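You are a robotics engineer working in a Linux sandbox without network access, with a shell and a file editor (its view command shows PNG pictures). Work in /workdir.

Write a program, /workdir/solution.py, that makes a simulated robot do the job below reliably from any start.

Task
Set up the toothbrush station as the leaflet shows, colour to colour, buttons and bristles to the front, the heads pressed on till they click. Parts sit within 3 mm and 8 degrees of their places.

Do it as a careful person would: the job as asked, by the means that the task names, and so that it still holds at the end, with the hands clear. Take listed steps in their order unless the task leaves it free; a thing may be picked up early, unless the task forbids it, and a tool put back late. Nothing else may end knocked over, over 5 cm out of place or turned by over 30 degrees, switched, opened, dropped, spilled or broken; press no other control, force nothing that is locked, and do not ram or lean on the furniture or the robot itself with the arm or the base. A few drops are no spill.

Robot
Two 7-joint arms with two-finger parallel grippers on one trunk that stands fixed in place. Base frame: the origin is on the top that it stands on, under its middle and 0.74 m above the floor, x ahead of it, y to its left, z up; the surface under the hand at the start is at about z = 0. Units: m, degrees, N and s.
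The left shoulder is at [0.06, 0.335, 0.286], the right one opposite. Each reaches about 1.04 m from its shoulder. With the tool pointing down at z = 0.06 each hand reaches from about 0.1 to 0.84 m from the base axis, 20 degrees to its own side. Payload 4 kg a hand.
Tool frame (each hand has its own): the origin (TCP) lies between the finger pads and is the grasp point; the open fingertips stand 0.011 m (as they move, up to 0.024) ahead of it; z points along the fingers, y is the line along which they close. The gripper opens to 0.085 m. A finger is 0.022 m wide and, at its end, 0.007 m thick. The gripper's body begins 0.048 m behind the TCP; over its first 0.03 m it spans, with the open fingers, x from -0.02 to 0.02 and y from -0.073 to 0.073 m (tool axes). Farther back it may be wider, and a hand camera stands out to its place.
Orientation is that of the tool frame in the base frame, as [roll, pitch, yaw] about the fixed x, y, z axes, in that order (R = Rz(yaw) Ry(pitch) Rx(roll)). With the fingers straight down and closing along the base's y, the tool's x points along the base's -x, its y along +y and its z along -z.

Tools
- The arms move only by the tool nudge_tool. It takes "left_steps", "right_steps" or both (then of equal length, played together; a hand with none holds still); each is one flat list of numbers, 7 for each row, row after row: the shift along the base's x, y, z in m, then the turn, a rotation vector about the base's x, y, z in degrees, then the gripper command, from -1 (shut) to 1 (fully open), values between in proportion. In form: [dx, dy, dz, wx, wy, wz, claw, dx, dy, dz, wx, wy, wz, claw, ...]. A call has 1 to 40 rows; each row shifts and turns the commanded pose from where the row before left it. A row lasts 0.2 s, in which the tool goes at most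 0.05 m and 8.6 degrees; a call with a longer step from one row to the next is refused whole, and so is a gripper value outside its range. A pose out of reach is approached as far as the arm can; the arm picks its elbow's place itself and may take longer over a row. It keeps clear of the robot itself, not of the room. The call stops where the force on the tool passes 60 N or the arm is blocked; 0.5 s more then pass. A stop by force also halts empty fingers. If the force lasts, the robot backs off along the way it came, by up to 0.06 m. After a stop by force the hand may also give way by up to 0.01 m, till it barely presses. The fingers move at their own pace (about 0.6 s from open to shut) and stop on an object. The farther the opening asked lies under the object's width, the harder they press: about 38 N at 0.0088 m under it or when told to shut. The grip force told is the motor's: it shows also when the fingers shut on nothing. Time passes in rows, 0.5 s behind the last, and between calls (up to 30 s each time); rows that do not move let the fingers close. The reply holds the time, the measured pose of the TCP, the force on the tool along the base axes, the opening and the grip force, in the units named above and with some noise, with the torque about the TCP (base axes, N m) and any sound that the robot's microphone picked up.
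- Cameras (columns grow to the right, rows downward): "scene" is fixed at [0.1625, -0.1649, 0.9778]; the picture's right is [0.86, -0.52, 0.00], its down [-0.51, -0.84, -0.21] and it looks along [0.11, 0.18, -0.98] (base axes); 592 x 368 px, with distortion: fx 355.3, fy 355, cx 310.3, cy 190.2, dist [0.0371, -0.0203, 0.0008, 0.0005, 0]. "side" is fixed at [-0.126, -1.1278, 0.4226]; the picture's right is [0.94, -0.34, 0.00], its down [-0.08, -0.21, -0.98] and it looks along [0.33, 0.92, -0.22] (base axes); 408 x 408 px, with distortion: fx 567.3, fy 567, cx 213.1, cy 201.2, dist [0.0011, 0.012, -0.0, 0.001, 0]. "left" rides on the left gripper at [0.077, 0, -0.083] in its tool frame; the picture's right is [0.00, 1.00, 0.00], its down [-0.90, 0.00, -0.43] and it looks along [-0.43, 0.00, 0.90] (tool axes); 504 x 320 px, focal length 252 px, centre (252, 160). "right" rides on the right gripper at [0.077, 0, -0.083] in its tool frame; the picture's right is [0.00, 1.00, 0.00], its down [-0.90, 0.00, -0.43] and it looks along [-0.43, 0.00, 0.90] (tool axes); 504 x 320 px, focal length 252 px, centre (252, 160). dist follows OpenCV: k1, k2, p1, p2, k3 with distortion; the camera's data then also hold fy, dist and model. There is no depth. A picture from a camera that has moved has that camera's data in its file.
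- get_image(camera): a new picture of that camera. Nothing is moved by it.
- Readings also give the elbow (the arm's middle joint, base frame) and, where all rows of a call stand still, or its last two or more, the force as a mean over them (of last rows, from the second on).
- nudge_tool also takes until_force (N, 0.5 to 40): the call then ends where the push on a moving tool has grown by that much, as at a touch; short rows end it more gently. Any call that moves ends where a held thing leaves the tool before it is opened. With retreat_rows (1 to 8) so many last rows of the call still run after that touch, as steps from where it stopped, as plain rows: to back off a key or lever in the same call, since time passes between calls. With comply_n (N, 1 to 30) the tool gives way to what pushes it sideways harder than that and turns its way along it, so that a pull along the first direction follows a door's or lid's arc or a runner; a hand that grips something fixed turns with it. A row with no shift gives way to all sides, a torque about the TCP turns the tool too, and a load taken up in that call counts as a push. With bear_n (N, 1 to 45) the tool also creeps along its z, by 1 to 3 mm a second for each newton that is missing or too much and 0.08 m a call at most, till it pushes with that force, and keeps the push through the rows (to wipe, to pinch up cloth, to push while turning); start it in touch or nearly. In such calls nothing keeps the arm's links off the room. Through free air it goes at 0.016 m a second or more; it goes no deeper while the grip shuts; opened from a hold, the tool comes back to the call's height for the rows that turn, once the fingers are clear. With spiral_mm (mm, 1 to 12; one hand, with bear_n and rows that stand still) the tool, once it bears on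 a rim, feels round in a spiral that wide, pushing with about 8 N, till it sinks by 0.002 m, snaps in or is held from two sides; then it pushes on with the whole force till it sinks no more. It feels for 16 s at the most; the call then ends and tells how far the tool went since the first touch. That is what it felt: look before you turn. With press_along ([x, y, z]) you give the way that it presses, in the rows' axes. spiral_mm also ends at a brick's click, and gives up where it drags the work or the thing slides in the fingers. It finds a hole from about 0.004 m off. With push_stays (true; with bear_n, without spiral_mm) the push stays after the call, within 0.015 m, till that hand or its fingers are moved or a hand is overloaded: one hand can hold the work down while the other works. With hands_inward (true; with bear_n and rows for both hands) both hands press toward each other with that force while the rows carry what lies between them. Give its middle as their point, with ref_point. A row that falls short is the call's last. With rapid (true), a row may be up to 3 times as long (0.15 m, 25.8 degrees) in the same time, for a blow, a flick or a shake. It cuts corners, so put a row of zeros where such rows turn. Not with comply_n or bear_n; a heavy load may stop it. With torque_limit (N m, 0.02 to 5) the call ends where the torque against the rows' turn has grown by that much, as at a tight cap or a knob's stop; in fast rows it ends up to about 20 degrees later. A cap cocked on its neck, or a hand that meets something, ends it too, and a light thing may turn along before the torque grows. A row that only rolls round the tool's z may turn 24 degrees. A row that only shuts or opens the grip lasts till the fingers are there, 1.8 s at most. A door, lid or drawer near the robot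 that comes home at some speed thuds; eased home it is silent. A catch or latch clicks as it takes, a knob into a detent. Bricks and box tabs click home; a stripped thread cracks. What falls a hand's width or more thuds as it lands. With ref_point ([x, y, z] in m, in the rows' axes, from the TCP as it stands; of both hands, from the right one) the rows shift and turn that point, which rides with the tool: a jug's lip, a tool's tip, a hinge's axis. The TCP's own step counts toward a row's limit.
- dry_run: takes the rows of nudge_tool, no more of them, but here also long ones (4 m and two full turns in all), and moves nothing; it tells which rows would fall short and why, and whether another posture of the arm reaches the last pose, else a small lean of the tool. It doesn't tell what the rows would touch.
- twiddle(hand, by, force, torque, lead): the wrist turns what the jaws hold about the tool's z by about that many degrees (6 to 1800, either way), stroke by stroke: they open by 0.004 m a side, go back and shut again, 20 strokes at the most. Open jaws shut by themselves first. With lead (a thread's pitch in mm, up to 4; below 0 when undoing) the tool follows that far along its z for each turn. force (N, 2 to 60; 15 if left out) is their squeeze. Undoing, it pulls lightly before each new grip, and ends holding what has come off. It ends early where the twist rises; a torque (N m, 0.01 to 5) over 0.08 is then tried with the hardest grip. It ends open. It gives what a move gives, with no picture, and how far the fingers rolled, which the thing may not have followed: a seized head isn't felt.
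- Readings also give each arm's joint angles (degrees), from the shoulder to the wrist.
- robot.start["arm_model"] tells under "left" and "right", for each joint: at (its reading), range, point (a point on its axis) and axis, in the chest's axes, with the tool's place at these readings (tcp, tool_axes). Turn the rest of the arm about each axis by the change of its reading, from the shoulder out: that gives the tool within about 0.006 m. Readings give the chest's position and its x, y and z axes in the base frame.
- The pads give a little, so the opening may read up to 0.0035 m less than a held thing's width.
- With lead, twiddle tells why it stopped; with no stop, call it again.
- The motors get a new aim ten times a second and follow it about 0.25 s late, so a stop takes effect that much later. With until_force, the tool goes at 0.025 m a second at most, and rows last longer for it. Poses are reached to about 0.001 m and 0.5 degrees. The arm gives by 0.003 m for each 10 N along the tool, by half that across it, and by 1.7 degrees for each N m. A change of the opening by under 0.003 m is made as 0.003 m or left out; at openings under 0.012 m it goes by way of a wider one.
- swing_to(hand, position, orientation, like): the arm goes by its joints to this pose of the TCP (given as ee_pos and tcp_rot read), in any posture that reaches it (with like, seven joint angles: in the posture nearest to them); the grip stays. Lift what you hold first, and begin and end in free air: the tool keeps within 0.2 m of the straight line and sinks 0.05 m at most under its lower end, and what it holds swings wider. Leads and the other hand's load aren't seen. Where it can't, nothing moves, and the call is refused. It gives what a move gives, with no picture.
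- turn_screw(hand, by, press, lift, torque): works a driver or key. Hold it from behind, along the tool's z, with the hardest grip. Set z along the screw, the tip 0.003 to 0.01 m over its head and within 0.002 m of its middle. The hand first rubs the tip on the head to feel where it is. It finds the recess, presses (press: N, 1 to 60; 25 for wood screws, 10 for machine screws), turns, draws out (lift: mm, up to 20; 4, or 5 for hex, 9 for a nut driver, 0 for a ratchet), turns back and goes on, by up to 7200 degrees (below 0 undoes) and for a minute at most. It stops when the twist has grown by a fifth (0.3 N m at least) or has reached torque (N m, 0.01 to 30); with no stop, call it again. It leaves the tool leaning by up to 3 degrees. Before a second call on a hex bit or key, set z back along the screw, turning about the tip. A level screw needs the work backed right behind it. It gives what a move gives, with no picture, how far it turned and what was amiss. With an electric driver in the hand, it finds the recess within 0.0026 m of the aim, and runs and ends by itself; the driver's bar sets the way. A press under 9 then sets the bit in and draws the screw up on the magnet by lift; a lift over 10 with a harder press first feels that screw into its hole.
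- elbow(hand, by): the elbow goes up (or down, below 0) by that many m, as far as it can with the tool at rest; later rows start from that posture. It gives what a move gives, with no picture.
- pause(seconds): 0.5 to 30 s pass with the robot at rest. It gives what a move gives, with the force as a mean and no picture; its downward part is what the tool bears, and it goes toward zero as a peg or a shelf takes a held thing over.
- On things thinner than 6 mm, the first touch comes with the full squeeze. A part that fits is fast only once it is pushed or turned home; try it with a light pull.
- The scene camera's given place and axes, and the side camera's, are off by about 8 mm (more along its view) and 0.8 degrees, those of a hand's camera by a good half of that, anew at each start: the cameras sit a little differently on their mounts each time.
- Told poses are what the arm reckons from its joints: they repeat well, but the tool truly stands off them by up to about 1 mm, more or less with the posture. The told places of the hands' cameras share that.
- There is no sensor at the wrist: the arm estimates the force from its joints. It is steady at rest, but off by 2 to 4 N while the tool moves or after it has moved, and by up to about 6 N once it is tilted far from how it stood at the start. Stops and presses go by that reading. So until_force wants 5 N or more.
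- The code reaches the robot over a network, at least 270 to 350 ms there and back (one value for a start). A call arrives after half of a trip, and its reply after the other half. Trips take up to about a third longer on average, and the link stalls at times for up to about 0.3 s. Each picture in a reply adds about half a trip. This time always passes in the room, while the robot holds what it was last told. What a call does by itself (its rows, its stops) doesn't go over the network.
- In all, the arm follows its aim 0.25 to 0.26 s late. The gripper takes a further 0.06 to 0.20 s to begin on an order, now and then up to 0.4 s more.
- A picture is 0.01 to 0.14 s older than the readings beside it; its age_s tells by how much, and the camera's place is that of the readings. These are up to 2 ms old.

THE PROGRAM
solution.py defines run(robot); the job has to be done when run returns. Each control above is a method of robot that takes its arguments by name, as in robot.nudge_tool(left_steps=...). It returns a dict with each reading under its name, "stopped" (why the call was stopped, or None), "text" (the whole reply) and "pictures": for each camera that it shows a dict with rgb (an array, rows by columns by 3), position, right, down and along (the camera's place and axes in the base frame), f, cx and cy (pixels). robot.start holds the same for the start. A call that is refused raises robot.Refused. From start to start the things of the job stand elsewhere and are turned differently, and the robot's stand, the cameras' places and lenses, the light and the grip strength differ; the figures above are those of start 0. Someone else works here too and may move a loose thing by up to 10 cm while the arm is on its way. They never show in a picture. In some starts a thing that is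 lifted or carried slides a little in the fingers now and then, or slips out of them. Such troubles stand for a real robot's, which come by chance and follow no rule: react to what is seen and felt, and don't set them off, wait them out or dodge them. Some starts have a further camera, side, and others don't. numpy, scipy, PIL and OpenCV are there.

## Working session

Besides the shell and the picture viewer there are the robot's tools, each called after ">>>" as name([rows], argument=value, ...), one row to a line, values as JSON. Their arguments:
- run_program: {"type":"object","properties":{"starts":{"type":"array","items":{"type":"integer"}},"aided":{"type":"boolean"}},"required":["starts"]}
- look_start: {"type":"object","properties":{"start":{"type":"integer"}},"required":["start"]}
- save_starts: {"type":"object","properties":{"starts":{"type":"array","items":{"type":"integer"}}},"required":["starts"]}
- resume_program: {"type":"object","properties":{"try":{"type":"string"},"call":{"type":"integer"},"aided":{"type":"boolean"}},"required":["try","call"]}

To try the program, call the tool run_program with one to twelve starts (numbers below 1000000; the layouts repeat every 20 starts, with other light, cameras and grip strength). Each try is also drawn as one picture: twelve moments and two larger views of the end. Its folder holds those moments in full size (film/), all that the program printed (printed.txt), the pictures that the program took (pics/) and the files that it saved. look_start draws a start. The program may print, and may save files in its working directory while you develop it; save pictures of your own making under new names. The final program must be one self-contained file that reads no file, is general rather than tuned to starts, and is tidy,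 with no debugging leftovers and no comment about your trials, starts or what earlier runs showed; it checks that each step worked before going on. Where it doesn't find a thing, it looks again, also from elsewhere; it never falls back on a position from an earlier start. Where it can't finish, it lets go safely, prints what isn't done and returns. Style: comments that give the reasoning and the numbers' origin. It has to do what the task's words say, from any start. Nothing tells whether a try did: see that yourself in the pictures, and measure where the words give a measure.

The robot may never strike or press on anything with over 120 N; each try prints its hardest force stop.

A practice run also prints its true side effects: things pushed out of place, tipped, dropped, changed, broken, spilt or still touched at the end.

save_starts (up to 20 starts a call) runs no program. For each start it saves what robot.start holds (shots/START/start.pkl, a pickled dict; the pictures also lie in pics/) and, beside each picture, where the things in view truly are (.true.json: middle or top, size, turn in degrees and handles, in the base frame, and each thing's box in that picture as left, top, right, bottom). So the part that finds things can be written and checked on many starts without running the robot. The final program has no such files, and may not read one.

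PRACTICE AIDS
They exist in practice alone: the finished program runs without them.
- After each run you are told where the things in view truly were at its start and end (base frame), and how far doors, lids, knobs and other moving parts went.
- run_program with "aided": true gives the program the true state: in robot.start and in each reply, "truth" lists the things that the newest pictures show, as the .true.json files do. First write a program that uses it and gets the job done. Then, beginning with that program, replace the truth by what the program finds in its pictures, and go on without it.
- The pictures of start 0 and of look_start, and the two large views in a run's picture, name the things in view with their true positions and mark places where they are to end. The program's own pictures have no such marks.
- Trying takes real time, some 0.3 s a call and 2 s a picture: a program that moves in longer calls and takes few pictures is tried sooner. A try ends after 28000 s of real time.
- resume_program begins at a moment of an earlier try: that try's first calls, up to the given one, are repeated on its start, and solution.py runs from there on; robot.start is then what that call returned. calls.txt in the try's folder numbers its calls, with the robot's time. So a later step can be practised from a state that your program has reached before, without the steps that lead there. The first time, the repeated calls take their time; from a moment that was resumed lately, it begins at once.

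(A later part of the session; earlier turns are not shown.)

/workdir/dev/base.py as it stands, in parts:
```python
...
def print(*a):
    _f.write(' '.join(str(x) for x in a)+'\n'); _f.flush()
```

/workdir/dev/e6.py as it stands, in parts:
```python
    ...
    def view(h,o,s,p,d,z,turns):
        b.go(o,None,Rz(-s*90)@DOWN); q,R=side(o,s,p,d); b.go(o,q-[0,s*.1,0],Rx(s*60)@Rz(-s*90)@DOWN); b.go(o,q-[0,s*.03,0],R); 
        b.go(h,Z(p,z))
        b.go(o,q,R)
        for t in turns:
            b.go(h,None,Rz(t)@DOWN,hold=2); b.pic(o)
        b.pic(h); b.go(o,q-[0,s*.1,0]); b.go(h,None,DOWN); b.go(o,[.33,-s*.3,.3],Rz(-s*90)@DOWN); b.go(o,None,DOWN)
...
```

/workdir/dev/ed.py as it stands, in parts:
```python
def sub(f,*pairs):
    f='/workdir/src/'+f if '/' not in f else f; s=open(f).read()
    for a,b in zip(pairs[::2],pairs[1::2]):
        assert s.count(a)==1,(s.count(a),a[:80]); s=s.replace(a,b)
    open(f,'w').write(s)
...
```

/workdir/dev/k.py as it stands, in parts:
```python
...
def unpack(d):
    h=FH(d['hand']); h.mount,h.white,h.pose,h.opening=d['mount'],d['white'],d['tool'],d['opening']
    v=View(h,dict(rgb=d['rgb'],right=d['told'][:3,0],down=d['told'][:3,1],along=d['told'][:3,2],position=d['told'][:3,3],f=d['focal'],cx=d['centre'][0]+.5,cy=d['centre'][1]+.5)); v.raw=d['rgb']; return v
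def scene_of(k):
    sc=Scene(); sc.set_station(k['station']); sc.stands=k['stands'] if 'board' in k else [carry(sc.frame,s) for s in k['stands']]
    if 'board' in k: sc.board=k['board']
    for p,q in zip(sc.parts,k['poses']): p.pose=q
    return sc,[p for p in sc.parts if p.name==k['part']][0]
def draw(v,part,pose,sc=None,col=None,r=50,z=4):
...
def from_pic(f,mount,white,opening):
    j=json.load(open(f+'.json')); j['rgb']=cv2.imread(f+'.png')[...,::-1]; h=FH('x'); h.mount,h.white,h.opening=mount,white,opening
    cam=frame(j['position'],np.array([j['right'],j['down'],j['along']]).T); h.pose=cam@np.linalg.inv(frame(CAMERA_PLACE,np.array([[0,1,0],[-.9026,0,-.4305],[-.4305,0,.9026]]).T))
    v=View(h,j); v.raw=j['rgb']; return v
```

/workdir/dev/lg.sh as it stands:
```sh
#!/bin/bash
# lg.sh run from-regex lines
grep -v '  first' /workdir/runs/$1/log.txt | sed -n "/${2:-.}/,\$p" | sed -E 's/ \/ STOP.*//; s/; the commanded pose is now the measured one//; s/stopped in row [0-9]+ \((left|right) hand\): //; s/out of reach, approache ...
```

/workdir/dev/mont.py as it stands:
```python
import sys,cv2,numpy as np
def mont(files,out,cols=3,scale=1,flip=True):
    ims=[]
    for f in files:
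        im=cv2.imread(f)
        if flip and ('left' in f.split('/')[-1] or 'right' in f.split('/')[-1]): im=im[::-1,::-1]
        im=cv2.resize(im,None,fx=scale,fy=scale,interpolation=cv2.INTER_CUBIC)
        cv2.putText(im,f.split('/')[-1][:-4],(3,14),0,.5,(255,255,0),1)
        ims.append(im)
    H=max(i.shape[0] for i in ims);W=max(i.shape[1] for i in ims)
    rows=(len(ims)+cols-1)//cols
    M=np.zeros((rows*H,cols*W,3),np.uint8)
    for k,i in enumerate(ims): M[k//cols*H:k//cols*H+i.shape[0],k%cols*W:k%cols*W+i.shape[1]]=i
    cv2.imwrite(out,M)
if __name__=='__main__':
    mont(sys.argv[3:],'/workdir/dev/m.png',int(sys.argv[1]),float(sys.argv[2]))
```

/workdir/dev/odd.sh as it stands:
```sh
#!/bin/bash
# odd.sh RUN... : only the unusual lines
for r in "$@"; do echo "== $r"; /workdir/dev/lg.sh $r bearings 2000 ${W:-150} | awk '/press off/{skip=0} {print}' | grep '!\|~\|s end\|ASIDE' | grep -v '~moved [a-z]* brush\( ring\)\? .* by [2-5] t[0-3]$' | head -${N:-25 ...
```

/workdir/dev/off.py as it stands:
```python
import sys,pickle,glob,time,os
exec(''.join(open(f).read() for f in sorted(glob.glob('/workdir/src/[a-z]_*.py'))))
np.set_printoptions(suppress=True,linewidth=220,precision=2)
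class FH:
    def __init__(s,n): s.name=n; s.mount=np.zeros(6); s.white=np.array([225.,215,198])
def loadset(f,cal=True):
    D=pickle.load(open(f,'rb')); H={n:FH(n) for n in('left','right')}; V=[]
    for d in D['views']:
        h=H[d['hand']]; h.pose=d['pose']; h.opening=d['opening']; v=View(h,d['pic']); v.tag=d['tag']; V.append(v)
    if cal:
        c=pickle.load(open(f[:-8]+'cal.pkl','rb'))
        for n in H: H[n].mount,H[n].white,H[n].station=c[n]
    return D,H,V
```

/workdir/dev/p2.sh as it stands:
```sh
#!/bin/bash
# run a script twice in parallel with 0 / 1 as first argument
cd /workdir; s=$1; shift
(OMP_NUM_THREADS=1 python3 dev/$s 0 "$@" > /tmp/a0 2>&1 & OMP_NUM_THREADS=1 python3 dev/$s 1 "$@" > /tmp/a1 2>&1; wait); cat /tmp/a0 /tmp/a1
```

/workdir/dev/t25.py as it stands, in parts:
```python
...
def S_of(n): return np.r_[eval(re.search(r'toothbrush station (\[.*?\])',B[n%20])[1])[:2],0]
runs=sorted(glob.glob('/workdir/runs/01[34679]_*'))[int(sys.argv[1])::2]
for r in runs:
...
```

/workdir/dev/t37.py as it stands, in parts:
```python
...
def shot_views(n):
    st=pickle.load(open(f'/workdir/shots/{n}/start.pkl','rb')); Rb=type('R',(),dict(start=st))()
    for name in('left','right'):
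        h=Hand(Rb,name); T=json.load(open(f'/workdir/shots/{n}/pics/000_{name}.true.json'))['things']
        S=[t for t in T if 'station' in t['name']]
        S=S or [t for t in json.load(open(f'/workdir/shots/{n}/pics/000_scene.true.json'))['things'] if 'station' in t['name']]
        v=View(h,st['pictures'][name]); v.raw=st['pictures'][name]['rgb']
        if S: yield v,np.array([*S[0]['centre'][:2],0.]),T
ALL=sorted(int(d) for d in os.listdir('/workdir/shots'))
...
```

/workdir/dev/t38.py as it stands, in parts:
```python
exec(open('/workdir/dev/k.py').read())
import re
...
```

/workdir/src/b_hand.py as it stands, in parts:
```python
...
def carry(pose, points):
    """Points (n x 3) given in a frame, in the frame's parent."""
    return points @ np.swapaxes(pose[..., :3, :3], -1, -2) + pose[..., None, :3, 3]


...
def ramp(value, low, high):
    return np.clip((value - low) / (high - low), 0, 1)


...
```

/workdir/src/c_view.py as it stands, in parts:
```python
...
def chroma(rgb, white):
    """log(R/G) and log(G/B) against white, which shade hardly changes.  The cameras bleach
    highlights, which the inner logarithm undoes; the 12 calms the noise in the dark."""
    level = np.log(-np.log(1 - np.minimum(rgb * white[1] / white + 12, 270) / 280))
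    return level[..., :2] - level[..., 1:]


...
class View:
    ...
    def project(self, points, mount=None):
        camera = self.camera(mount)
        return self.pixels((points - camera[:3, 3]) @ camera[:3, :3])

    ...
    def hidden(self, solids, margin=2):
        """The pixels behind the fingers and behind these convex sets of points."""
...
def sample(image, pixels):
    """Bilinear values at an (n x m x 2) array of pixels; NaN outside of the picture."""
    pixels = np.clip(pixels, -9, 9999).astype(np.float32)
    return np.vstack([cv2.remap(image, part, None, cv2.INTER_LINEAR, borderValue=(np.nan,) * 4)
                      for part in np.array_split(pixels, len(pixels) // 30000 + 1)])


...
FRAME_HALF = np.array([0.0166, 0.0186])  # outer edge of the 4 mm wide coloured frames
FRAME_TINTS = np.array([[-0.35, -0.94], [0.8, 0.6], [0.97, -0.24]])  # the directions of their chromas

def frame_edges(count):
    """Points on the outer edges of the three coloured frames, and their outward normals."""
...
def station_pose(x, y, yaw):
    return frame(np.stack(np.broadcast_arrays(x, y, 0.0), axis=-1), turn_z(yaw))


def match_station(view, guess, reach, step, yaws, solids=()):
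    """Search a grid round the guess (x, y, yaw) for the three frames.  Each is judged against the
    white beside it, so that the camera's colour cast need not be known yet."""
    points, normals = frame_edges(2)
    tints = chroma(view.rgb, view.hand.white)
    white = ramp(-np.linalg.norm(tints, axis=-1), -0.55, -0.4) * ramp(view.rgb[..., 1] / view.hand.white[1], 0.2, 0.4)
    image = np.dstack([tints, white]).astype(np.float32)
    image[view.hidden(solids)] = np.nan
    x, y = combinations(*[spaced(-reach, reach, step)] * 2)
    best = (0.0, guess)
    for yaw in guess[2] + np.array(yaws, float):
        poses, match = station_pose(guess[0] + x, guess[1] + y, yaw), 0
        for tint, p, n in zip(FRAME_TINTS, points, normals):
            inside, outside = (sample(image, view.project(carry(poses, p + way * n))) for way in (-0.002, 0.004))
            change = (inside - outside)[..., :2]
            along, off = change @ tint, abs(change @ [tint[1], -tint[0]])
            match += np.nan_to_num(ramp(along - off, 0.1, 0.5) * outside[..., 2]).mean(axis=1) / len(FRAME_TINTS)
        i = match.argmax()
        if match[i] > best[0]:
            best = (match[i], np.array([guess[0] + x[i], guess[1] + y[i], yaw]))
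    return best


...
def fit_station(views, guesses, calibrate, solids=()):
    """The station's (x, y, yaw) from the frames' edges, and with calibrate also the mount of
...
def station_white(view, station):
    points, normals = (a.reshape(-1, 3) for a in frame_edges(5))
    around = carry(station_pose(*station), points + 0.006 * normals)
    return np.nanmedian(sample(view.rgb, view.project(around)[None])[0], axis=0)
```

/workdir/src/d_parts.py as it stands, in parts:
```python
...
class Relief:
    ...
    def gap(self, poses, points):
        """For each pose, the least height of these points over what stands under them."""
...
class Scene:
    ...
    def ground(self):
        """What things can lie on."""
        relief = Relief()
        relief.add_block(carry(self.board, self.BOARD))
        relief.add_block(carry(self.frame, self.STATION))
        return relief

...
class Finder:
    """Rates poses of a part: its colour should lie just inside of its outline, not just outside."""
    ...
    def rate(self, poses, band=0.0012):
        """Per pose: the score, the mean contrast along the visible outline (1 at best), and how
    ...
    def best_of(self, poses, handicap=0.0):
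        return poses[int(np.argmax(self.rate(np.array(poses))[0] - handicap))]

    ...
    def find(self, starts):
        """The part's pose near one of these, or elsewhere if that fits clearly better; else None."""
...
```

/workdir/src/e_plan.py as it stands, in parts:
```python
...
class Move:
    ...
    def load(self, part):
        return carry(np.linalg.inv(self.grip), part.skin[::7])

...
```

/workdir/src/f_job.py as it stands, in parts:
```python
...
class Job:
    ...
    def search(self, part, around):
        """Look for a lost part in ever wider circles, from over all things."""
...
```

```bash
cd /workdir; cp -r src dev/src_023; python3 - <<'E'
exec(open('dev/ed.py').read())
sub('c_view.py',
"""    tints = chroma(view.rgb, view.hand.white)
    white = ramp(-np.linalg.norm(tints, axis=-1), -0.55, -0.4) * ramp(view.rgb[..., 1] / view.hand.white[1], 0.2, 0.4)
    image = np.dstack([tints, white]).astype(np.float32)
""",
"""    rgb = view.rgb + 12
    white = ramp(rgb.min(axis=2) / rgb.max(axis=2), 0.58, 0.7) * ramp(rgb[..., 1] / view.hand.white[1], 0.25, 0.45)
    image = np.dstack([np.log(rgb[..., :2] / rgb[..., 1:]), white]).astype(np.float32)
""",
"ramp(along - off, 0.1, 0.5)","ramp(along - off, 0.07, 0.35)",
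"FRAME_TINTS = np.array([[-0.35, -0.94], [0.8, 0.6], [0.97, -0.24]])  # the directions of their chromas",
"FRAME_TINTS = np.array([[-0.41, -0.91], [0.78, 0.62], [0.93, -0.35]])  # their directions in log(R/G), log(G/B)")
E
sed -i "s#/workdir/runs/01\[34679\]_\*#/workdir/runs/0[12][134679]_*#" dev/t25.py; ls runs; time dev/p2.sh t25.py
```

```text
002_start1
003_start0
004_start0
005_start0
006_start1
007_start12
008_start13
008_start15
008_start16
008_start32
008_start4
008_start9
009_start13
010_start13
011_start10
011_start12
011_start19
011_start26
011_start3
011_start31
011_start7
011_start8
012_start3
013_start0
014_start0
014_start10
014_start3
014_start8
015_start3
016_start3
016_start8
017_start62
018_start3
019_start42
019_start46
019_start47
019_start50
019_start51
019_start59
020_start10
021_start25
021_start30
021_start37
021_start38
021_start39
021_start66
022_start30
023_start21
023_start33
023_start44
023_start55
011_start10 0.50 0.74 0.97 0.95 1.00 0.99 w0.26 n425 e[ 0.7  1.  -0. ] | 0.61 0.81 0.90 0.79 0.86 0.90 w0.25 n403 e[ 0.2  0.4 -0.1] |
011_start19 0.87 0.81 0.99 0.89 0.88 0.94 w0.26 n423 e[-0.6 -0.8  0. ] | 0.74 0.69 0.97 0.83 1.00 1.00 w0.27 n417 e[-0.5 -0.6  0. ] |
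011_start3 0.67 0.95 1.00 0.96 1.00 0.97 w0.28 n428 e[ 0.4 -0.3  0. ] | 0.68 0.77 0.87 0.88 0.88 0.87 w0.25 n410 e[ 0.6 -0.5 -0.1] |
011_start7 0.74 0.69 1.00 0.92 0.93 0.99 w0.29 n407 e[ 0.   0.4 -0. ] | 0.66 0.59 0.99 0.86 0.97 1.00 w0.28 n408 e[-0.1 -0.3  0.1] |
013_start0 0.98 0.88 1.00 1.00 0.95 1.00 w0.33 n432 e[-0.5  0.5  0. ] | 0.81 0.77 0.99 0.99 0.92 0.99 w0.28 n432 e[-0.6 -0.1  0. ] |
014_start10 0.50 0.92 0.93 1.00 0.96 0.99 w0.27 n432 e[0.8 1.  0.1] | 0.75 0.85 0.81 0.89 0.80 0.88 w0.25 n430 e[0.1 0.4 0.1] |
014_start8 0.89 0.83 0.95 0.92 0.95 0.93 w0.26 n429 e[ 0.6 -1.1 -0.4] | 0.93 0.88 1.00 0.99 1.00 0.98 w0.28 n432 e[0.6 0.4 0.2] |
016_start8 0.88 0.84 0.95 0.93 0.94 0.93 w0.27 n430 e[ 0.5 -0.9 -0.1] | 0.95 0.93 0.99 0.99 1.00 0.99 w0.27 n432 e[0.5 0.4 0.1] |
019_start42 0.67 0.65 0.93 0.78 0.75 0.87 w0.25 n422 e[-0.1 -0.5 -0.1] | 0.67 0.56 0.84 0.94 0.88 0.93 w0.24 n432 e[ 0.3 -0.9 -0.3] |
019_start47 0.77 0.85 0.91 1.00 0.94 1.00 w0.28 n432 e[-0.1  0.4 -0.1] | 0.97 0.89 1.00 1.00 1.00 1.00 w0.32 n432 e[-0.7 -0.2 -0.1] |
019_start51 0.76 0.72 0.89 0.95 0.92 0.92 w0.26 n432 e[-1.2  0.2 -0. ] | 0.82 0.86 0.97 1.00 1.00 0.99 w0.29 n432 e[-0.8 -0.3  0.1] |
021_start25 0.87 0.87 1.00 1.00 0.97 1.00 w0.29 n432 e[-0.4  0.1 -0.1] | 0.36 0.88 0.98 0.99 0.99 0.97 w0.28 n431 e[-0.6 -0.5 -0. ] |
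021_start37 0.88 0.44 0.95 0.69 0.44 0.86 w0.26 n395 e[ 0.3 -0.6  0.1] | 0.81 0.86 0.97 1.00 0.95 1.00 w0.29 n432 e[ 0.8 -0.7 -0.1] |
021_start39 0.89 0.91 0.98 0.95 0.88 0.94 w0.29 n432 e[-0.8  0.   0.1] | 0.64 0.71 0.92 0.99 0.81 0.98 w0.26 n432 e[ 0.3 -0.9 -0.1] |
023_start21 0.57 0.77 0.88 0.93 0.86 0.96 w0.25 n423 e[ 0.2  0.4 -0.2] | 0.65 0.91 0.90 0.96 0.88 0.95 w0.25 n432 e[-0.7  0.4  0.2] |
023_start44 0.81 0.94 1.00 1.00 0.97 1.00 w0.29 n432 e[ 1.2 -0.5  0. ] | 0.79 0.82 0.95 0.94 1.00 0.94 w0.26 n432 e[0.  2.7 0.6] |
011_start12 0.67 0.70 0.93 0.86 0.86 0.93 w0.31 n417 e[ 1.6  0.2 -0.1] | 0.77 0.61 0.99 0.86 0.89 0.98 w0.26 n403 e[0.6 0.4 0.1] |
011_start26 0.88 0.90 1.00 0.88 0.94 0.97 w0.33 n427 e[-0.1  0.7  0.1] | 0.35 0.64 1.00 0.84 0.99 0.99 w0.28 n417 e[-0.6  0.1 -0.1] |
011_start31 0.81 0.81 1.00 0.96 0.99 0.98 w0.29 n420 e[-0.2 -1.3  0. ] | 0.55 0.89 0.90 0.83 1.00 0.95 w0.28 n416 e[ 0.7 -1.8 -0.3] |
011_start8 0.89 0.90 0.99 0.91 0.92 0.89 w0.27 n422 e[ 0.5 -0.9 -0.2] | 0.64 0.56 0.93 0.91 0.97 0.96 w0.27 n407 e[0.5 0.4 0.1] |
014_start0 0.98 0.94 1.00 1.00 0.94 1.00 w0.31 n432 e[-0.5  0.5  0.3] | 0.80 0.81 0.99 0.99 0.90 0.99 w0.29 n432 e[-0.5 -0.1  0.1] |
014_start3 0.79 0.74 0.99 0.98 0.90 0.99 w0.28 n432 e[ 0.7  0.1 -0. ] | 0.67 0.71 0.93 0.94 0.94 0.93 w0.29 n432 e[ 0.5 -0.4 -0.1] |
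016_start3 0.85 0.72 0.98 0.98 0.90 0.99 w0.27 n432 e[0.7 0.2 0.1] | 0.71 0.70 0.92 0.93 0.92 0.94 w0.25 n432 e[ 0.5 -0.6 -0. ] |
017_start62 0.79 0.84 0.93 1.00 0.94 1.00 w0.27 n431 e[ 0.8  0.5 -0.2] | 0.61 0.72 0.91 0.97 0.94 0.95 w0.27 n432 e[ 0.8  0.6 -0.2] |
019_start46 0.81 0.75 0.81 0.85 0.76 0.87 w0.24 n431 e[ 1.6 -1.1  0.1] | 0.28 0.62 0.83 0.89 0.83 0.91 w0.23 n428 e[-0.8 -0.9  0. ] |
019_start50 0.43 0.90 1.00 0.97 0.95 1.00 w0.28 n429 e[ 0.6 -0.7  0. ] | 0.45 0.74 0.74 0.86 0.80 0.90 w0.23 n431 e[ 0.  -0.2  0.2] |
019_start59 0.76 0.70 0.94 1.00 0.88 0.98 w0.28 n414 e[0.3 0.2 0.2] | 0.70 0.83 0.96 1.00 0.79 0.99 w0.27 n431 e[ 0.7 -0.5 -0.1] |
021_start30 0.49 0.89 1.00 1.00 1.00 1.00 w0.29 n432 e[-0.5  1.  -0.1] | 0.73 0.72 0.82 0.88 0.88 0.88 w0.26 n432 e[-0.7  0.1 -0.1] |
021_start38 0.96 0.82 0.97 0.99 0.96 0.96 w0.28 n432 e[ 0.7 -0.2  0.2] | 0.36 0.80 0.96 0.98 0.87 0.95 w0.25 n432 e[0.2 0.1 0. ] |
021_start66 0.82 0.67 0.98 1.00 0.96 0.99 w0.26 n432 e[-0.2 -0.5 -0.1] | 0.47 0.97 0.90 0.95 0.98 0.99 w0.33 n432 e[ 1.2 -0.  -0. ] |
023_start33 0.79 0.91 0.95 0.96 0.82 0.98 w0.27 n423 e[ 0.7  0.5 -0.2] | 0.65 0.90 0.82 0.92 0.79 0.90 w0.25 n432 e[0.2 0.6 0.2] |
Traceback (most recent call last):
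  File "/workdir/dev/t25.py", line 15, in <module>
    wrong=max(match_station(v,S+[dx,dy,0],.024,.002,(-4,0,4))[0] for v in V[2:] for dx,dy in((.06,0),(0,.052),(0,-.052),(-.1,.1)))
ValueError: max() iterable argument is empty
real	1m37.739s
user	3m2.707s
sys	0m2.236s
```

```bash
cd /workdir; cat > dev/t39.py <<'E'
exec(open('/workdir/dev/t37.py').read().split("if __name__")[0])
import re
B=open('/workdir/dev/tr.txt').read().split('--- ')[1:]
def S_of(n): return np.r_[eval(re.search(r'toothbrush station (\[.*?\])',B[n%20])[1])[:2],0]
if sys.argv[1]=='0':
    S=S_of(55)
    F=[f[:-4] for f in sorted(glob.glob('/workdir/runs/023_start55/pics/*_right.png')) if '/000_' not in f][:6]
    h=FH('right'); V=[from_pic(f,np.zeros(6),np.array([225.,215,198]),.085) for f in F]
    for v in V: v.hand=h
    print([match_station(v,np.array([.3,0,0]),.2,.004,range(-30,31,6)) for v in V[:2]])
    M=[match_station(v,S,.024,.001,(-4,-2,0,2,4)) for v in V[2:]]; print(M)
    h.white=np.median([station_white(v,m[1]) for v,m in zip(V[2:],M)],axis=0); print(h.white,fit_station(V[2:],[m[1] for m in M],True))
R=[]
for n in ALL[int(sys.argv[1])::2]:
    for v,S,T in shot_views(n):
        P=frame_edges(2)[0].reshape(-1,3); im=np.where(v.hidden([]),np.nan,1).astype(np.float32)
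        vis=np.isfinite(sample(im,v.project(carry(station_pose(*S),P))[None])[0]).mean()
        if vis>.95: R.append((round(match_station(v,S,.012,.001,(-2,0,2))[0],2),n,v.hand.name))
print(len(R),sorted(R)[:10],np.median([r[0] for r in R]))
E
dev/p2.sh t39.py
```

```text
[(np.float64(1.0), array([ 0.35, -0.02,  0.  ])), (np.float64(0.9762832261621952), array([ 0.35, -0.02,  0.  ]))]
[(np.float64(0.9983169903003034), array([ 0.35, -0.01,  0.  ])), (np.float64(0.9886455541210515), array([ 0.35, -0.02,  0.  ])), (np.float64(0.868119608012161), array([ 0.35, -0.03,  0.  ])), (np.float64(1.0), array([ 0.35, -0.02,  0.  ]))]
[187.64 221.51 240.48] (array([ 0.35, -0.02, -0.11]), 432)
52 [(np.float64(0.41), 236, 'right'), (np.float64(0.53), 212, 'right'), (np.float64(0.71), 12, 'left'), (np.float64(0.75), 278, 'left'), (np.float64(0.84), 14, 'right'), (np.float64(0.84), 228, 'right'), (np.float64(0.84), 264, 'right'), (np.float64(0.85), 292, 'left'), (np.float64(0.87), 228, 'left'), (np.float64(0.87), 314, 'right')] 0.98
61 [(np.float64(0.66), 1, 'right'), (np.float64(0.67), 305, 'left'), (np.float64(0.68), 261, 'left'), (np.float64(0.75), 247, 'right'), (np.float64(0.75), 319, 'right'), (np.float64(0.86), 209, 'left'), (np.float64(0.87), 9, 'left'), (np.float64(0.88), 249, 'left'), (np.float64(0.91), 235, 'right'), (np.float64(0.92), 207, 'left')] 0.99
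```

```bash
cd /workdir; N=70 W=170 dev/odd.sh 023_start21
```

```text
== 023_start21
80|257s ! unwind left [-142 1 -132 97 0 83 9]
89|282s ! TEST DROP orange 0.59 [370 176 176]
90|284s ! SETBACK it slipped out of the fingers
99|300s ! search orange [370 177 84] t0 y-11 err[-1.0 1.0 0.0] Tt0 y-93.0
163|465s ! nudge_tool heard: thud
164|466s ! TEST DROP pink ring 0.30 [199 187 153]
165|468s ! SETBACK it slipped out of the fingers
174|488s ! search pink ring [162 86 9] t90 err[-0.1 0.7 0.2] Tt90 y127.0
205|574s   ~moved orange brush ring [302 191 14] by 55 t0
205|574s ! SETBACK it is no longer where it was
206|580s   ~moved orange brush ring [318 191 14] by 16 t0
235|654s ! tuck -0.108 > -0.167 
267|734s ! nudge_tool heard: thud
268|735s ! TEST DROP HEAD pink 0.59 [408 -120 251]
269|737s ! SETBACK it slipped out of the fingers
276|750s ! search HEAD pink [408 -119 44] t0 y22 err[-0.7 0.4 -0.0] Tt0 y-70.0
293|794s   ~moved pink brush ring [353 -10 148] by 5 t180
314|846s   ~moved orange brush [351 46 99] by 7 t0
314|846s   ~moved orange brush ring [351 46 154] by 6 t0
326|886s   ~moved orange brush ring [356 50 148] by 6 t3
344|934s ! nudge_tool heard: thud
345|935s ! TEST DROP HEAD blue 0.87 [398 47 258]
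346|936s ! SETBACK it slipped out of the fingers
352|947s ! search HEAD blue [441 39 16] t92 y92 err[1.2 2.8 0.6] Tt91 y105.0
359|966s plan l hold1 ASIDE [450 55 16] t90 lean 7>5 yaw 186 cost 0.4 stop 0
376|1016s plan l hold1 ASIDE [450 55 44] t0 lean 52>40 yaw 278 cost 2.6 stop 0
398|1077s plan l hold1 ASIDE [324 -220 44] t0 lean 37>55 yaw 87 cost 1.4 stop 0
425|1154s plan r hold1 ASIDE [300 -169 16] t90 lean 8>10 yaw 180 cost 0.4 stop 0
443|1205s plan l hold1 ASIDE [275 -194 44] t0 lean 32>60 yaw -29 cost 1.1 stop 0
452|1231s ! nudge_tool the held thing left the tool
452|1231s ! move failed left [0.30 -0.18 0.05 -15.71 -28.11 -29.20] [0.29 -0.18 0.05 -29.74 51.88 29.82] [69 44 -12 108 84 31 58]
453|1233s ! SETBACK it slipped out of the fingers
464|1259s ! search HEAD blue [304 -168 16] t92 y57 err[-0.5 -0.8 0.6] Tt91 y-134.0
471|1276s plan l hold1 ASIDE [275 -194 44] t0 lean 32>60 yaw -32 cost 1.2 stop 0
500|1364s plan l hold1 ASIDE [300 -194 44] t0 lean 28>60 yaw -15 cost 1.5 stop 0
556|1515s ! unwind right [-145 1 -136 97 0 83 9]
643|1736s ! search HEAD blue None
643|1736s ! SETBACK it was not to be seen
659|1781s ! TEST DROP sand timer 0.92 [354 -57 171]
660|1783s ! SETBACK it slipped out of the fingers
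675|1819s end pics 147 elbows 15 max elbow y-wall -0.108 real 2038s cpu 276
```

```bash
cd /workdir; grep -v '^[0-9]*|[0-9]*s     ' runs/023_start21/log.txt | sed -n '/^344|/,/^650|/p' | cut -c1-190 | head -90
```

```text
344|934s ! nudge_tool heard: thud
345|935s ! TEST DROP HEAD blue handle 0.87 [398 47 258]
346|936s ! SETBACK it slipped out of the fingers
352|947s ! search HEAD blue handle [441 39 16] t92 y92 err[1.2 2.8 0.6] true t91 y105.0
359|966s find HEAD blue handle r [440 36 16] t92 y96 err[0.3 -0.5 0.6] true t91 y105.0 c0.69 v2.0
359|966s plan l hold1 ASIDE [450 55 16] t90 lean 7>5 yaw 186 cost 0.4 stop 0
365|989s grasp w13.5 F41 [440 36 16] t92 y96 err[0.0 -0.2 0.6] true t90 y95.0
376|1016s find HEAD blue handle l [450 56 16] t92 y8 err[-2.1 0.2 0.6] true t91 y17.0 c0.77 v2.0
376|1016s plan l hold1 ASIDE [450 55 44] t0 lean 52>40 yaw 278 cost 2.6 stop 0
382|1035s grasp w13.5 F37 [451 55 16] t92 y8 err[-0.7 0.0 0.6] true t90 y5.0
392|1061s find HEAD blue handle l [472 14 16] t92 y177 err[0.1 0.6 0.6] true t91 y-15.0 c0.82 v2.0
398|1077s find HEAD blue handle l [472 14 16] t92 y177 err[0.0 0.7 0.6] true t91 y-15.0 c0.83 v2.0
398|1077s plan l hold1 ASIDE [324 -220 44] t0 lean 37>55 yaw 87 cost 1.4 stop 0
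404|1095s grasp w14.0 F42 [471 14 16] t92 y177 err[-0.5 1.1 0.6] true t90 y-4.0
417|1134s find HEAD blue handle r [297 -234 16] t92 y93 err[0.4 0.2 0.6] true t91 y-99.0 c0.79 v1.9
425|1154s find HEAD blue handle r [296 -236 16] t92 y90 err[-0.6 -1.4 0.6] true t91 y-99.0 c0.62 v2.0
425|1154s plan r hold1 ASIDE [300 -169 16] t90 lean 8>10 yaw 180 cost 0.4 stop 0
432|1177s grasp w14.0 F38 [296 -236 16] t92 y90 err[-1.6 -0.0 -0.4] true t87 y-81.0
443|1205s find HEAD blue handle r [303 -167 16] t92 y61 err[0.9 0.3 0.6] true t91 y-132.0 c0.78 v2.0
443|1205s plan l hold1 ASIDE [275 -194 44] t0 lean 32>60 yaw -29 cost 1.1 stop 0
451|1230s grasp w13.5 F40 [303 -167 16] t92 y61 err[-0.1 0.4 -0.4] true t91 y-124.0
452|1231s ! nudge_tool stopped in row 5 (left hand): the held thing left the tool; the commanded pose is now the measured one / STOP stopped in row 5 (left hand): the held thing left the too
452|1231s ! move failed left [0.30 -0.18 0.05 -15.71 -28.11 -29.20] [0.29 -0.18 0.05 -29.74 51.88 29.82] [69 44 -12 108 84 31 58]
453|1233s ! SETBACK it slipped out of the fingers
464|1259s ! search HEAD blue handle [304 -168 16] t92 y57 err[-0.5 -0.8 0.6] true t91 y-134.0
471|1276s find HEAD blue handle r [305 -167 16] t92 y58 err[0.1 0.2 0.6] true t91 y-134.0 c0.84 v2.0
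471|1276s plan l hold1 ASIDE [275 -194 44] t0 lean 32>60 yaw -32 cost 1.2 stop 0
478|1300s grasp w13.5 F41 [305 -167 16] t92 y58 err[0.2 -0.8 0.6] true t91 y-137.0
491|1337s find HEAD blue handle r [256 -201 16] t92 y69 err[-0.7 -0.5 0.6] true t91 y-122.0 c0.83 v2.0
500|1364s find HEAD blue handle r [256 -202 20] t85 y68 err[-0.2 -1.1 3.0] true t91 y-122.0 c0.69 v1.8
500|1364s plan l hold1 ASIDE [300 -194 44] t0 lean 28>60 yaw -15 cost 1.5 stop 0
508|1393s grasp w11.5 F44 [256 -201 20] t85 y68 err[1.0 2.0 3.0] true t91 y-118.0
522|1434s find HEAD blue handle r None 
556|1515s ! unwind right [-145 1 -136 97 0 83 9]
643|1736s ! search HEAD blue handle None
643|1736s ! SETBACK it was not to be seen
650|1755s find sand timer r [243 -256 47] t0 err[-0.3 0.5 -0.0] true t0 y-36.0 c0.84 v2.0
```

```bash
cd /workdir; for r in runs/01[689]_* runs/02*; do [ -f $r/log.txt ] && awk -v r=$r '/find HEAD/{h=1} /find (pink|orange|blue|sand)/{h=0} h&&/plan .* ASIDE/{p=$0; want=1; next} want&&/grasp/{g=$0} want&&/find |SETBACK/{print r; print "   " p; print "   " g; print "   " $0; want=0}' $r/log.txt | cut -c1-150; done
```

```text
runs/022_start30
   458|1598s plan l hold1 ASIDE [225 -144 44] t0 lean 34>60 yaw 19 cost 1.9 stop 0
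   465|1629s grasp w13.2 F34 [312 -66 15] t94 y19 err[-0.7 0.7 1.1] true t84 y-70.0
   477|1660s find HEAD pink handle l [180 -156 14] t95 y-110 err[-0.8 0.7 -1.4] true t94 y-76.0 c0.78 v2.0
runs/022_start30
   484|1683s plan l hold0 ASIDE [250 -144 16] t90 lean 6>10 yaw 194 cost 0.1 stop 0
   490|1714s grasp w10.8 F43 [181 -156 15] t94 y14 err[-0.6 -0.1 6.1] true t94 y-76.0
   501|1742s find HEAD pink handle l [249 -146 20] t83 y-105 err[-0.3 -0.1 -0.3] true t84 y165.0 c0.78 v2.0
runs/022_start30
   501|1742s plan l hold0 ASIDE [250 -144 44] t0 lean 28>55 yaw 75 cost 0.6 stop 0
   507|1763s grasp w11.2 F43 [249 -146 20] t83 y-105 err[-0.1 0.2 -0.3] true t84 y165.0
   509|1772s ! SETBACK it slipped out of the fingers
runs/022_start30
   524|1807s plan r hold1 ASIDE [400 -94 44] t0 lean 37>55 yaw 297 cost 1.4 stop 0
   531|1833s grasp w14.1 F40 [258 -148 16] t92 y-153 err[0.0 0.8 0.6] true t91 y-149.0
   544|1874s find HEAD pink handle r [394 -93 44] t0 y16 err[-1.5 0.1 -0.0] true t0 y-76.0 c0.55 v2.0
runs/023_start21
   359|966s plan l hold1 ASIDE [450 55 16] t90 lean 7>5 yaw 186 cost 0.4 stop 0
   365|989s grasp w13.5 F41 [440 36 16] t92 y96 err[0.0 -0.2 0.6] true t90 y95.0
   376|1016s find HEAD blue handle l [450 56 16] t92 y8 err[-2.1 0.2 0.6] true t91 y17.0 c0.77 v2.0
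runs/023_start21
   376|1016s plan l hold1 ASIDE [450 55 44] t0 lean 52>40 yaw 278 cost 2.6 stop 0
   382|1035s grasp w13.5 F37 [451 55 16] t92 y8 err[-0.7 0.0 0.6] true t90 y5.0
   392|1061s find HEAD blue handle l [472 14 16] t92 y177 err[0.1 0.6 0.6] true t91 y-15.0 c0.82 v2.0
runs/023_start21
   398|1077s plan l hold1 ASIDE [324 -220 44] t0 lean 37>55 yaw 87 cost 1.4 stop 0
   404|1095s grasp w14.0 F42 [471 14 16] t92 y177 err[-0.5 1.1 0.6] true t90 y-4.0
   417|1134s find HEAD blue handle r [297 -234 16] t92 y93 err[0.4 0.2 0.6] true t91 y-99.0 c0.79 v1.9
runs/023_start21
   425|1154s plan r hold1 ASIDE [300 -169 16] t90 lean 8>10 yaw 180 cost 0.4 stop 0
   432|1177s grasp w14.0 F38 [296 -236 16] t92 y90 err[-1.6 -0.0 -0.4] true t87 y-81.0
   443|1205s find HEAD blue handle r [303 -167 16] t92 y61 err[0.9 0.3 0.6] true t91 y-132.0 c0.78 v2.0
runs/023_start21
   443|1205s plan l hold1 ASIDE [275 -194 44] t0 lean 32>60 yaw -29 cost 1.1 stop 0
   451|1230s grasp w13.5 F40 [303 -167 16] t92 y61 err[-0.1 0.4 -0.4] true t91 y-124.0
   453|1233s ! SETBACK it slipped out of the fingers
runs/023_start21
   471|1276s plan l hold1 ASIDE [275 -194 44] t0 lean 32>60 yaw -32 cost 1.2 stop 0
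   478|1300s grasp w13.5 F41 [305 -167 16] t92 y58 err[0.2 -0.8 0.6] true t91 y-137.0
   491|1337s find HEAD blue handle r [256 -201 16] t92 y69 err[-0.7 -0.5 0.6] true t91 y-122.0 c0.83 v2.0
runs/023_start21
   500|1364s plan l hold1 ASIDE [300 -194 44] t0 lean 28>60 yaw -15 cost 1.5 stop 0
   508|1393s grasp w11.5 F44 [256 -201 20] t85 y68 err[1.0 2.0 3.0] true t91 y-118.0
   522|1434s find HEAD blue handle r None 
runs/023_start33
   375|943s plan r hold1 ASIDE [350 -270 16] t90 lean 15>15 yaw 205 cost 0.5 stop 0
   381|962s grasp w13.6 F39 [467 -272 15] t92 y115 err[0.6 0.3 -0.6] true t92 y137.0
   391|986s find HEAD blue handle r [349 -270 16] t92 y87 err[1.2 0.1 0.6] true t91 y98.0 c0.93 v2.0
runs/023_start33
   391|986s plan r hold1 ASIDE [450 -170 44] t0 lean 37>55 yaw 177 cost 1.4 stop 0
   396|1002s grasp w13.6 F40 [349 -271 16] t92 y87 err[1.2 -0.2 0.6] true t91 y98.0
   408|1034s find HEAD blue handle r [464 -205 16] t92 y39 err[0.2 -1.3 0.6] true t91 y51.0 c0.86 v2.0
runs/023_start33
   414|1048s plan r hold1 ASIDE [450 -170 16] t90 lean 2>0 yaw 128 cost 0.4 stop 0
   420|1070s grasp w13.9 F44 [465 -205 16] t92 y38 err[-0.1 -0.7 -0.4] true t91 y61.0
   422|1074s ! SETBACK it slipped out of the fingers
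runs/023_start33
   437|1108s plan r hold1 ASIDE [450 -170 16] t90 lean 2>0 yaw 126 cost 0.4 stop 0
   442|1126s grasp w13.9 F40 [462 -199 16] t92 y36 err[0.5 -0.7 -0.4] true t91 y40.0
   452|1147s find HEAD blue handle r [450 -169 16] t92 y6 err[0.3 0.2 0.6] true t91 y16.0 c0.85 v2.0
runs/023_start33
   452|1147s plan r hold1 ASIDE [450 -170 44] t0 lean 37>55 yaw 96 cost 1.4 stop 0
   458|1164s grasp w13.6 F42 [449 -169 16] t92 y6 err[-0.2 0.2 0.6] true t91 y14.0
   469|1192s find HEAD blue handle r [468 -200 16] t92 y44 err[0.2 -0.8 0.6] true t91 y56.0 c0.85 v2.0
runs/023_start33
   476|1209s plan r hold1 ASIDE [450 -170 16] t90 lean 2>0 yaw 133 cost 0.4 stop 0
   482|1231s grasp w13.6 F42 [468 -200 16] t92 y43 err[-0.3 -0.2 0.6] true t91 y45.0
   492|1252s find HEAD blue handle r [451 -170 16] t92 y14 err[-0.2 -0.4 0.6] true t91 y24.0 c0.80 v2.0
runs/023_start33
   492|1252s plan r hold1 ASIDE [450 -170 44] t0 lean 37>55 yaw 104 cost 1.4 stop 0
   498|1270s grasp w13.9 F41 [451 -170 16] t92 y14 err[-0.5 -1.1 0.6] true t91 y20.0
   509|1298s find HEAD blue handle r None 
runs/023_start33
   605|1542s plan l hold1 ASIDE [450 -170 44] t0 lean 24>30 yaw -14 cost 0.7 stop 0
   614|1572s grasp w13.6 F41 [411 -164 36] t53 y43 err[0.5 -1.7 0.2] true t53 y-85.0
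   628|1608s find HEAD blue handle r [452 -170 44] t0 y73 err[0.8 -0.3 0.0] true t0 y-15.0 c0.89 v2.0
```

```bash
cd /workdir; sed -n '/^376|/,/^392|/p;/^398|/,/^412|/p' runs/023_start21/log.txt | cut -c1-170
```

```text
376|1016s find HEAD blue handle l [450 56 16] t92 y8 err[-2.1 0.2 0.6] true t91 y17.0 c0.77 v2.0
376|1016s plan l hold1 ASIDE [450 55 44] t0 lean 52>40 yaw 278 cost 2.6 stop 0
382|1035s grasp w13.5 F37 [451 55 16] t92 y8 err[-0.7 0.0 0.6] true t90 y5.0
392|1061s find HEAD blue handle l [472 14 16] t92 y177 err[0.1 0.6 0.6] true t91 y-15.0 c0.82 v2.0
398|1077s find HEAD blue handle l [472 14 16] t92 y177 err[0.0 0.7 0.6] true t91 y-15.0 c0.83 v2.0
398|1077s plan l hold1 ASIDE [324 -220 44] t0 lean 37>55 yaw 87 cost 1.4 stop 0
404|1095s grasp w14.0 F42 [471 14 16] t92 y177 err[-0.5 1.1 0.6] true t90 y-4.0
417|1134s find HEAD blue handle r [297 -234 16] t92 y93 err[0.4 0.2 0.6] true t91 y-99.0 c0.79 v1.9
425|1154s find HEAD blue handle r [296 -236 16] t92 y90 err[-0.6 -1.4 0.6] true t91 y-99.0 c0.62 v2.0
425|1154s plan r hold1 ASIDE [300 -169 16] t90 lean 8>10 yaw 180 cost 0.4 stop 0
432|1177s grasp w14.0 F38 [296 -236 16] t92 y90 err[-1.6 -0.0 -0.4] true t87 y-81.0
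443|1205s find HEAD blue handle r [303 -167 16] t92 y61 err[0.9 0.3 0.6] true t91 y-132.0 c0.78 v2.0
443|1205s plan l hold1 ASIDE [275 -194 44] t0 lean 32>60 yaw -29 cost 1.1 stop 0
451|1230s grasp w13.5 F40 [303 -167 16] t92 y61 err[-0.1 0.4 -0.4] true t91 y-124.0
452|1231s ! nudge_tool stopped in row 5 (left hand): the held thing left the tool; the commanded pose is now the measured one / STOP stopped in row 5 (left hand): the hel
452|1231s ! move failed left [0.30 -0.18 0.05 -15.71 -28.11 -29.20] [0.29 -0.18 0.05 -29.74 51.88 29.82] [69 44 -12 108 84 31 58]
453|1233s ! SETBACK it slipped out of the fingers
464|1259s ! search HEAD blue handle [304 -168 16] t92 y57 err[-0.5 -0.8 0.6] true t91 y-134.0
471|1276s find HEAD blue handle r [305 -167 16] t92 y58 err[0.1 0.2 0.6] true t91 y-134.0 c0.84 v2.0
471|1276s plan l hold1 ASIDE [275 -194 44] t0 lean 32>60 yaw -32 cost 1.2 stop 0
478|1300s grasp w13.5 F41 [305 -167 16] t92 y58 err[0.2 -0.8 0.6] true t91 y-137.0
491|1337s find HEAD blue handle r [256 -201 16] t92 y69 err[-0.7 -0.5 0.6] true t91 y-122.0 c0.83 v2.0
500|1364s find HEAD blue handle r [256 -202 20] t85 y68 err[-0.2 -1.1 3.0] true t91 y-122.0 c0.69 v1.8
500|1364s plan l hold1 ASIDE [300 -194 44] t0 lean 28>60 yaw -15 cost 1.5 stop 0
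508|1393s grasp w11.5 F44 [256 -201 20] t85 y68 err[1.0 2.0 3.0] true t91 y-118.0
522|1434s find HEAD blue handle r None 
556|1515s ! unwind right [-145 1 -136 97 0 83 9]
643|1736s ! search HEAD blue handle None
643|1736s ! SETBACK it was not to be seen
650|1755s find sand timer r [243 -256 47] t0 err[-0.3 0.5 -0.0] true t0 y-36.0 c0.84 v2.0
650|1755s plan r hold0 final lean 20>20 yaw 160 cost 0.2 stop 0
656|1772s grasp w24.0 F38 [243 -256 47] t0 err[-0.0 -0.4 -0.0] true t1 y-36.0
659|1781s ! TEST DROP sand timer 0.92 [354 -57 171]
660|1783s ! SETBACK it slipped out of the fingers
667|1799s find sand timer r [350 -54 55] t0 err[-0.1 -0.4 -0.0] true t0 y-58.0 c0.76 v1.4
674|1814s station [349.8 30.6] 0.4
674|1814s station [349.8 30.6] 0.4
674|1814s review 1111111101
675|1819s end pics 147 elbows 15 max elbow y-wall -0.108 real 2038s cpu 276
```

```bash
cd /workdir; grep -n "release\|Move(" src/*.py | cut -c1-170; grep -n "get_image" runs/023_start21/calls.txt | awk -F: '$1>505 && $1<560' | head -20 | cut -c1-100; ls runs/023_start21/pics | grep png | awk -F_ '$1>505 && $1<600' | tr '\n' ' '
```

```text
src/e_plan.py:95:        self.release = round(hold.width + 0.009, 4)
src/e_plan.py:147:            moves += [Move(hand, hold, opening, *each) for each in zip(picks, grips, total) if np.isfinite(each[2])]
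src/e_plan.py:163:            gap = np.minimum(room.gap(poses, move.release), room.close.gap(poses, finger_points(move.hold.width)))
src/e_plan.py:166:            cost[usable] = self.effort(room, raised(poses, stop[usable]), move.release) + swing / 600
src/f_job.py:245:            hand.set_jaws(move.release)
src/f_job.py:248:    def release(self, part, move):
src/f_job.py:251:        move.hand.set_jaws(move.release)
src/f_job.py:264:            self.release(part, move)
src/f_job.py:276:        self.release(part, move)
src/f_job.py:329:        self.release(part, move)
506:506 1387.0 s get_image
519:519 1426.9 s get_image
522:522 1434.2 s get_image
525:525 1441.3 s get_image
529:529 1449.7 s get_image
534:534 1465.4 s get_image
537:537 1469.1 s get_image
540:540 1475.6 s get_image
544:544 1484.0 s get_image
547:547 1491.6 s get_image
551:551 1500.5 s get_image
555:555 1511.2 s get_image
512_right.png 516_right.png 519_right.png 523_right.png 529_left.png 541_right.png 544_right.png 548_right.png 554_right.png 560_left.png 573_right.png 576_right.png 580_right.png 584_right.png 589_right.png 592_right.png 595_right.png 599_right.png 
```

```bash
cd /workdir; P=runs/023_start21/pics; ls $P/*.png | sed 's/.*\///' | tr '\n' ' ' | tail -c 700; echo; python3 dev/mont.py 3 0.9 $P/5{12,16,19,23,41,44,48,54,73}_*.png
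```

```text
519_right.png 523_right.png 529_left.png 541_right.png 544_right.png 548_right.png 554_right.png 560_left.png 573_right.png 576_right.png 580_right.png 584_right.png 589_right.png 592_right.png 595_right.png 599_right.png 602_right.png 606_right.png 610_right.png 617_right.png 620_right.png 623_right.png 626_right.png 629_right.png 633_right.png 637_right.png 640_right.png 643_right.png 647_right.png 650_right.png 653_right.png 657_right.png 661_left.png 665_left.png 668_left.png 672_left.png 675_left.png 679_left.png 683_left.png 687_left.png 690_left.png 694_left.png 697_left.png 701_left.png 705_right.png 708_right.png 711_right.png 722_right.png 726_right.png 729_right.png 733_right.png 
```

View /workdir/dev/m.png

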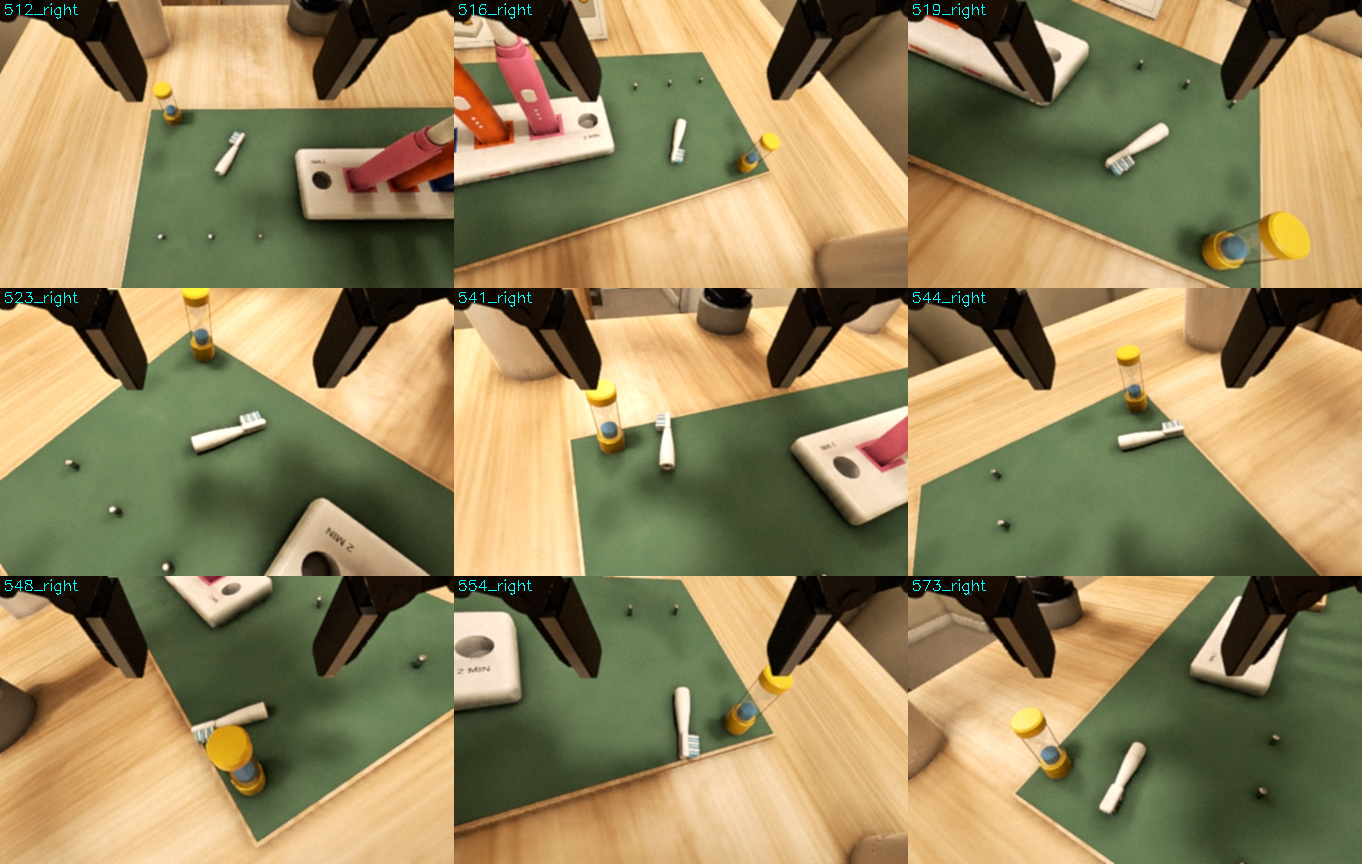

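```bash
cd /workdir; cat dev/t36.py; cat > dev/t40.py <<'E'
exec(open('/workdir/dev/k.py').read())
K=[k for k in pickle.load(open('/workdir/runs/023_start21/keep.pkl','rb')) if k['kind']=='find' and 'head' in k['part']]
k=K[-1]; sc,part=scene_of(k); V=[unpack(d) for d in k['views']]
print([t for t in k['truth'] if 'head' in t['name']], V[0].hand.white)
F=Finder(sc,part,V)
old=Finder.convincing
def conv(s,pose):
    r=old(s,pose); print('  cand',pose[:3,3]*1e3,pose[:3,2],pose[:3,0],[a.round(2) for a in s.rate(pose[None],.002)],s.ground.gap(pose,part.hull),r); C.append(pose); return r
Finder.convincing=conv; C=[]
print(F.find(k['starts']))
best=F.best_of(C)
cv2.imwrite('/workdir/dev/m.png',np.vstack([np.hstack([draw(v,part,best,col=c) for c in(None,'pale','cyan')]) for v in V]))
E
OMP_NUM_THREADS=1 python3 dev/t40.py
```

```text
exec(open('/workdir/dev/t12.py').read().split("if __name__")[0])
ks=[k for k in pickle.load(open('/workdir/runs/022_start30/keep.pkl','rb')) if k['kind']=='find' and 'head' in k['part']]
rows=[]
for i,k in enumerate(ks):
    if i not in (0,2,6,7): continue
    sc,p=scene_of(k); V=[unpack(v) for v in k['views']]; F=Finder(sc,p,V)
    q=F.polish(F.refine(k['starts'][0],FREE*.7,.003,5)); print(i,p.name,desc(p,q,F,k['truth']),F.convincing(q),'gap',F.ground.gap(q,p.hull))
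    rows.append(np.hstack([draw(v,p,q,col=c,r=55,z=2) for v in V for c in (None,'pale','cyan')]))
cv2.imwrite('/workdir/dev/m.png',np.vstack(rows))
[{'name': 'sonic brush head', 'centre': [0.348, -0.006, 0.187], 'size': [0.014, 0.02, 0.07], 'yaw': -91.0, 'tilt': 0, 'foot_top_z': [0.152, 0.222]}, {'name': 'sonic brush head', 'centre': [0.347, 0.045, 0.187], 'size': [0.014, 0.02, 0.07], 'yaw': -89.0, 'tilt': 0, 'foot_top_z': [0.152, 0.222]}, {'name': 'sonic brush head', 'centre': [0.308, -0.238, 0.017], 'size': [0.014, 0.02, 0.07], 'yaw': 7.0, 'tilt': 84, 'foot_top_z': [0.004, 0.031]}] [251.59 236.64 214.66]
  cand [ 303.83 -207.45   44.  ] [-0.  0.  1.] [ 0.85 -0.52  0.  ] [array([-0.26]), array([0.21]), array([1.71])] 0.0 False
  cand [ 305.44 -235.5    18.81] [-0.19  0.98 -0.03] [-0.98 -0.19  0.  ] [array([0.9]), array([0.83]), array([2.])] 0.003164418 False
  cand [ 305.45 -235.51   18.84] [-0.19  0.98 -0.03] [-0.98 -0.19 -0.  ] [array([0.9]), array([0.83]), array([2.])] 0.0031944066 False
  cand [ 310.5  -235.45   19.52] [ 0.01  1.   -0.03] [ 1.   -0.01  0.  ] [array([0.97]), array([0.86]), array([2.])] 0.0038699117 False
None
```

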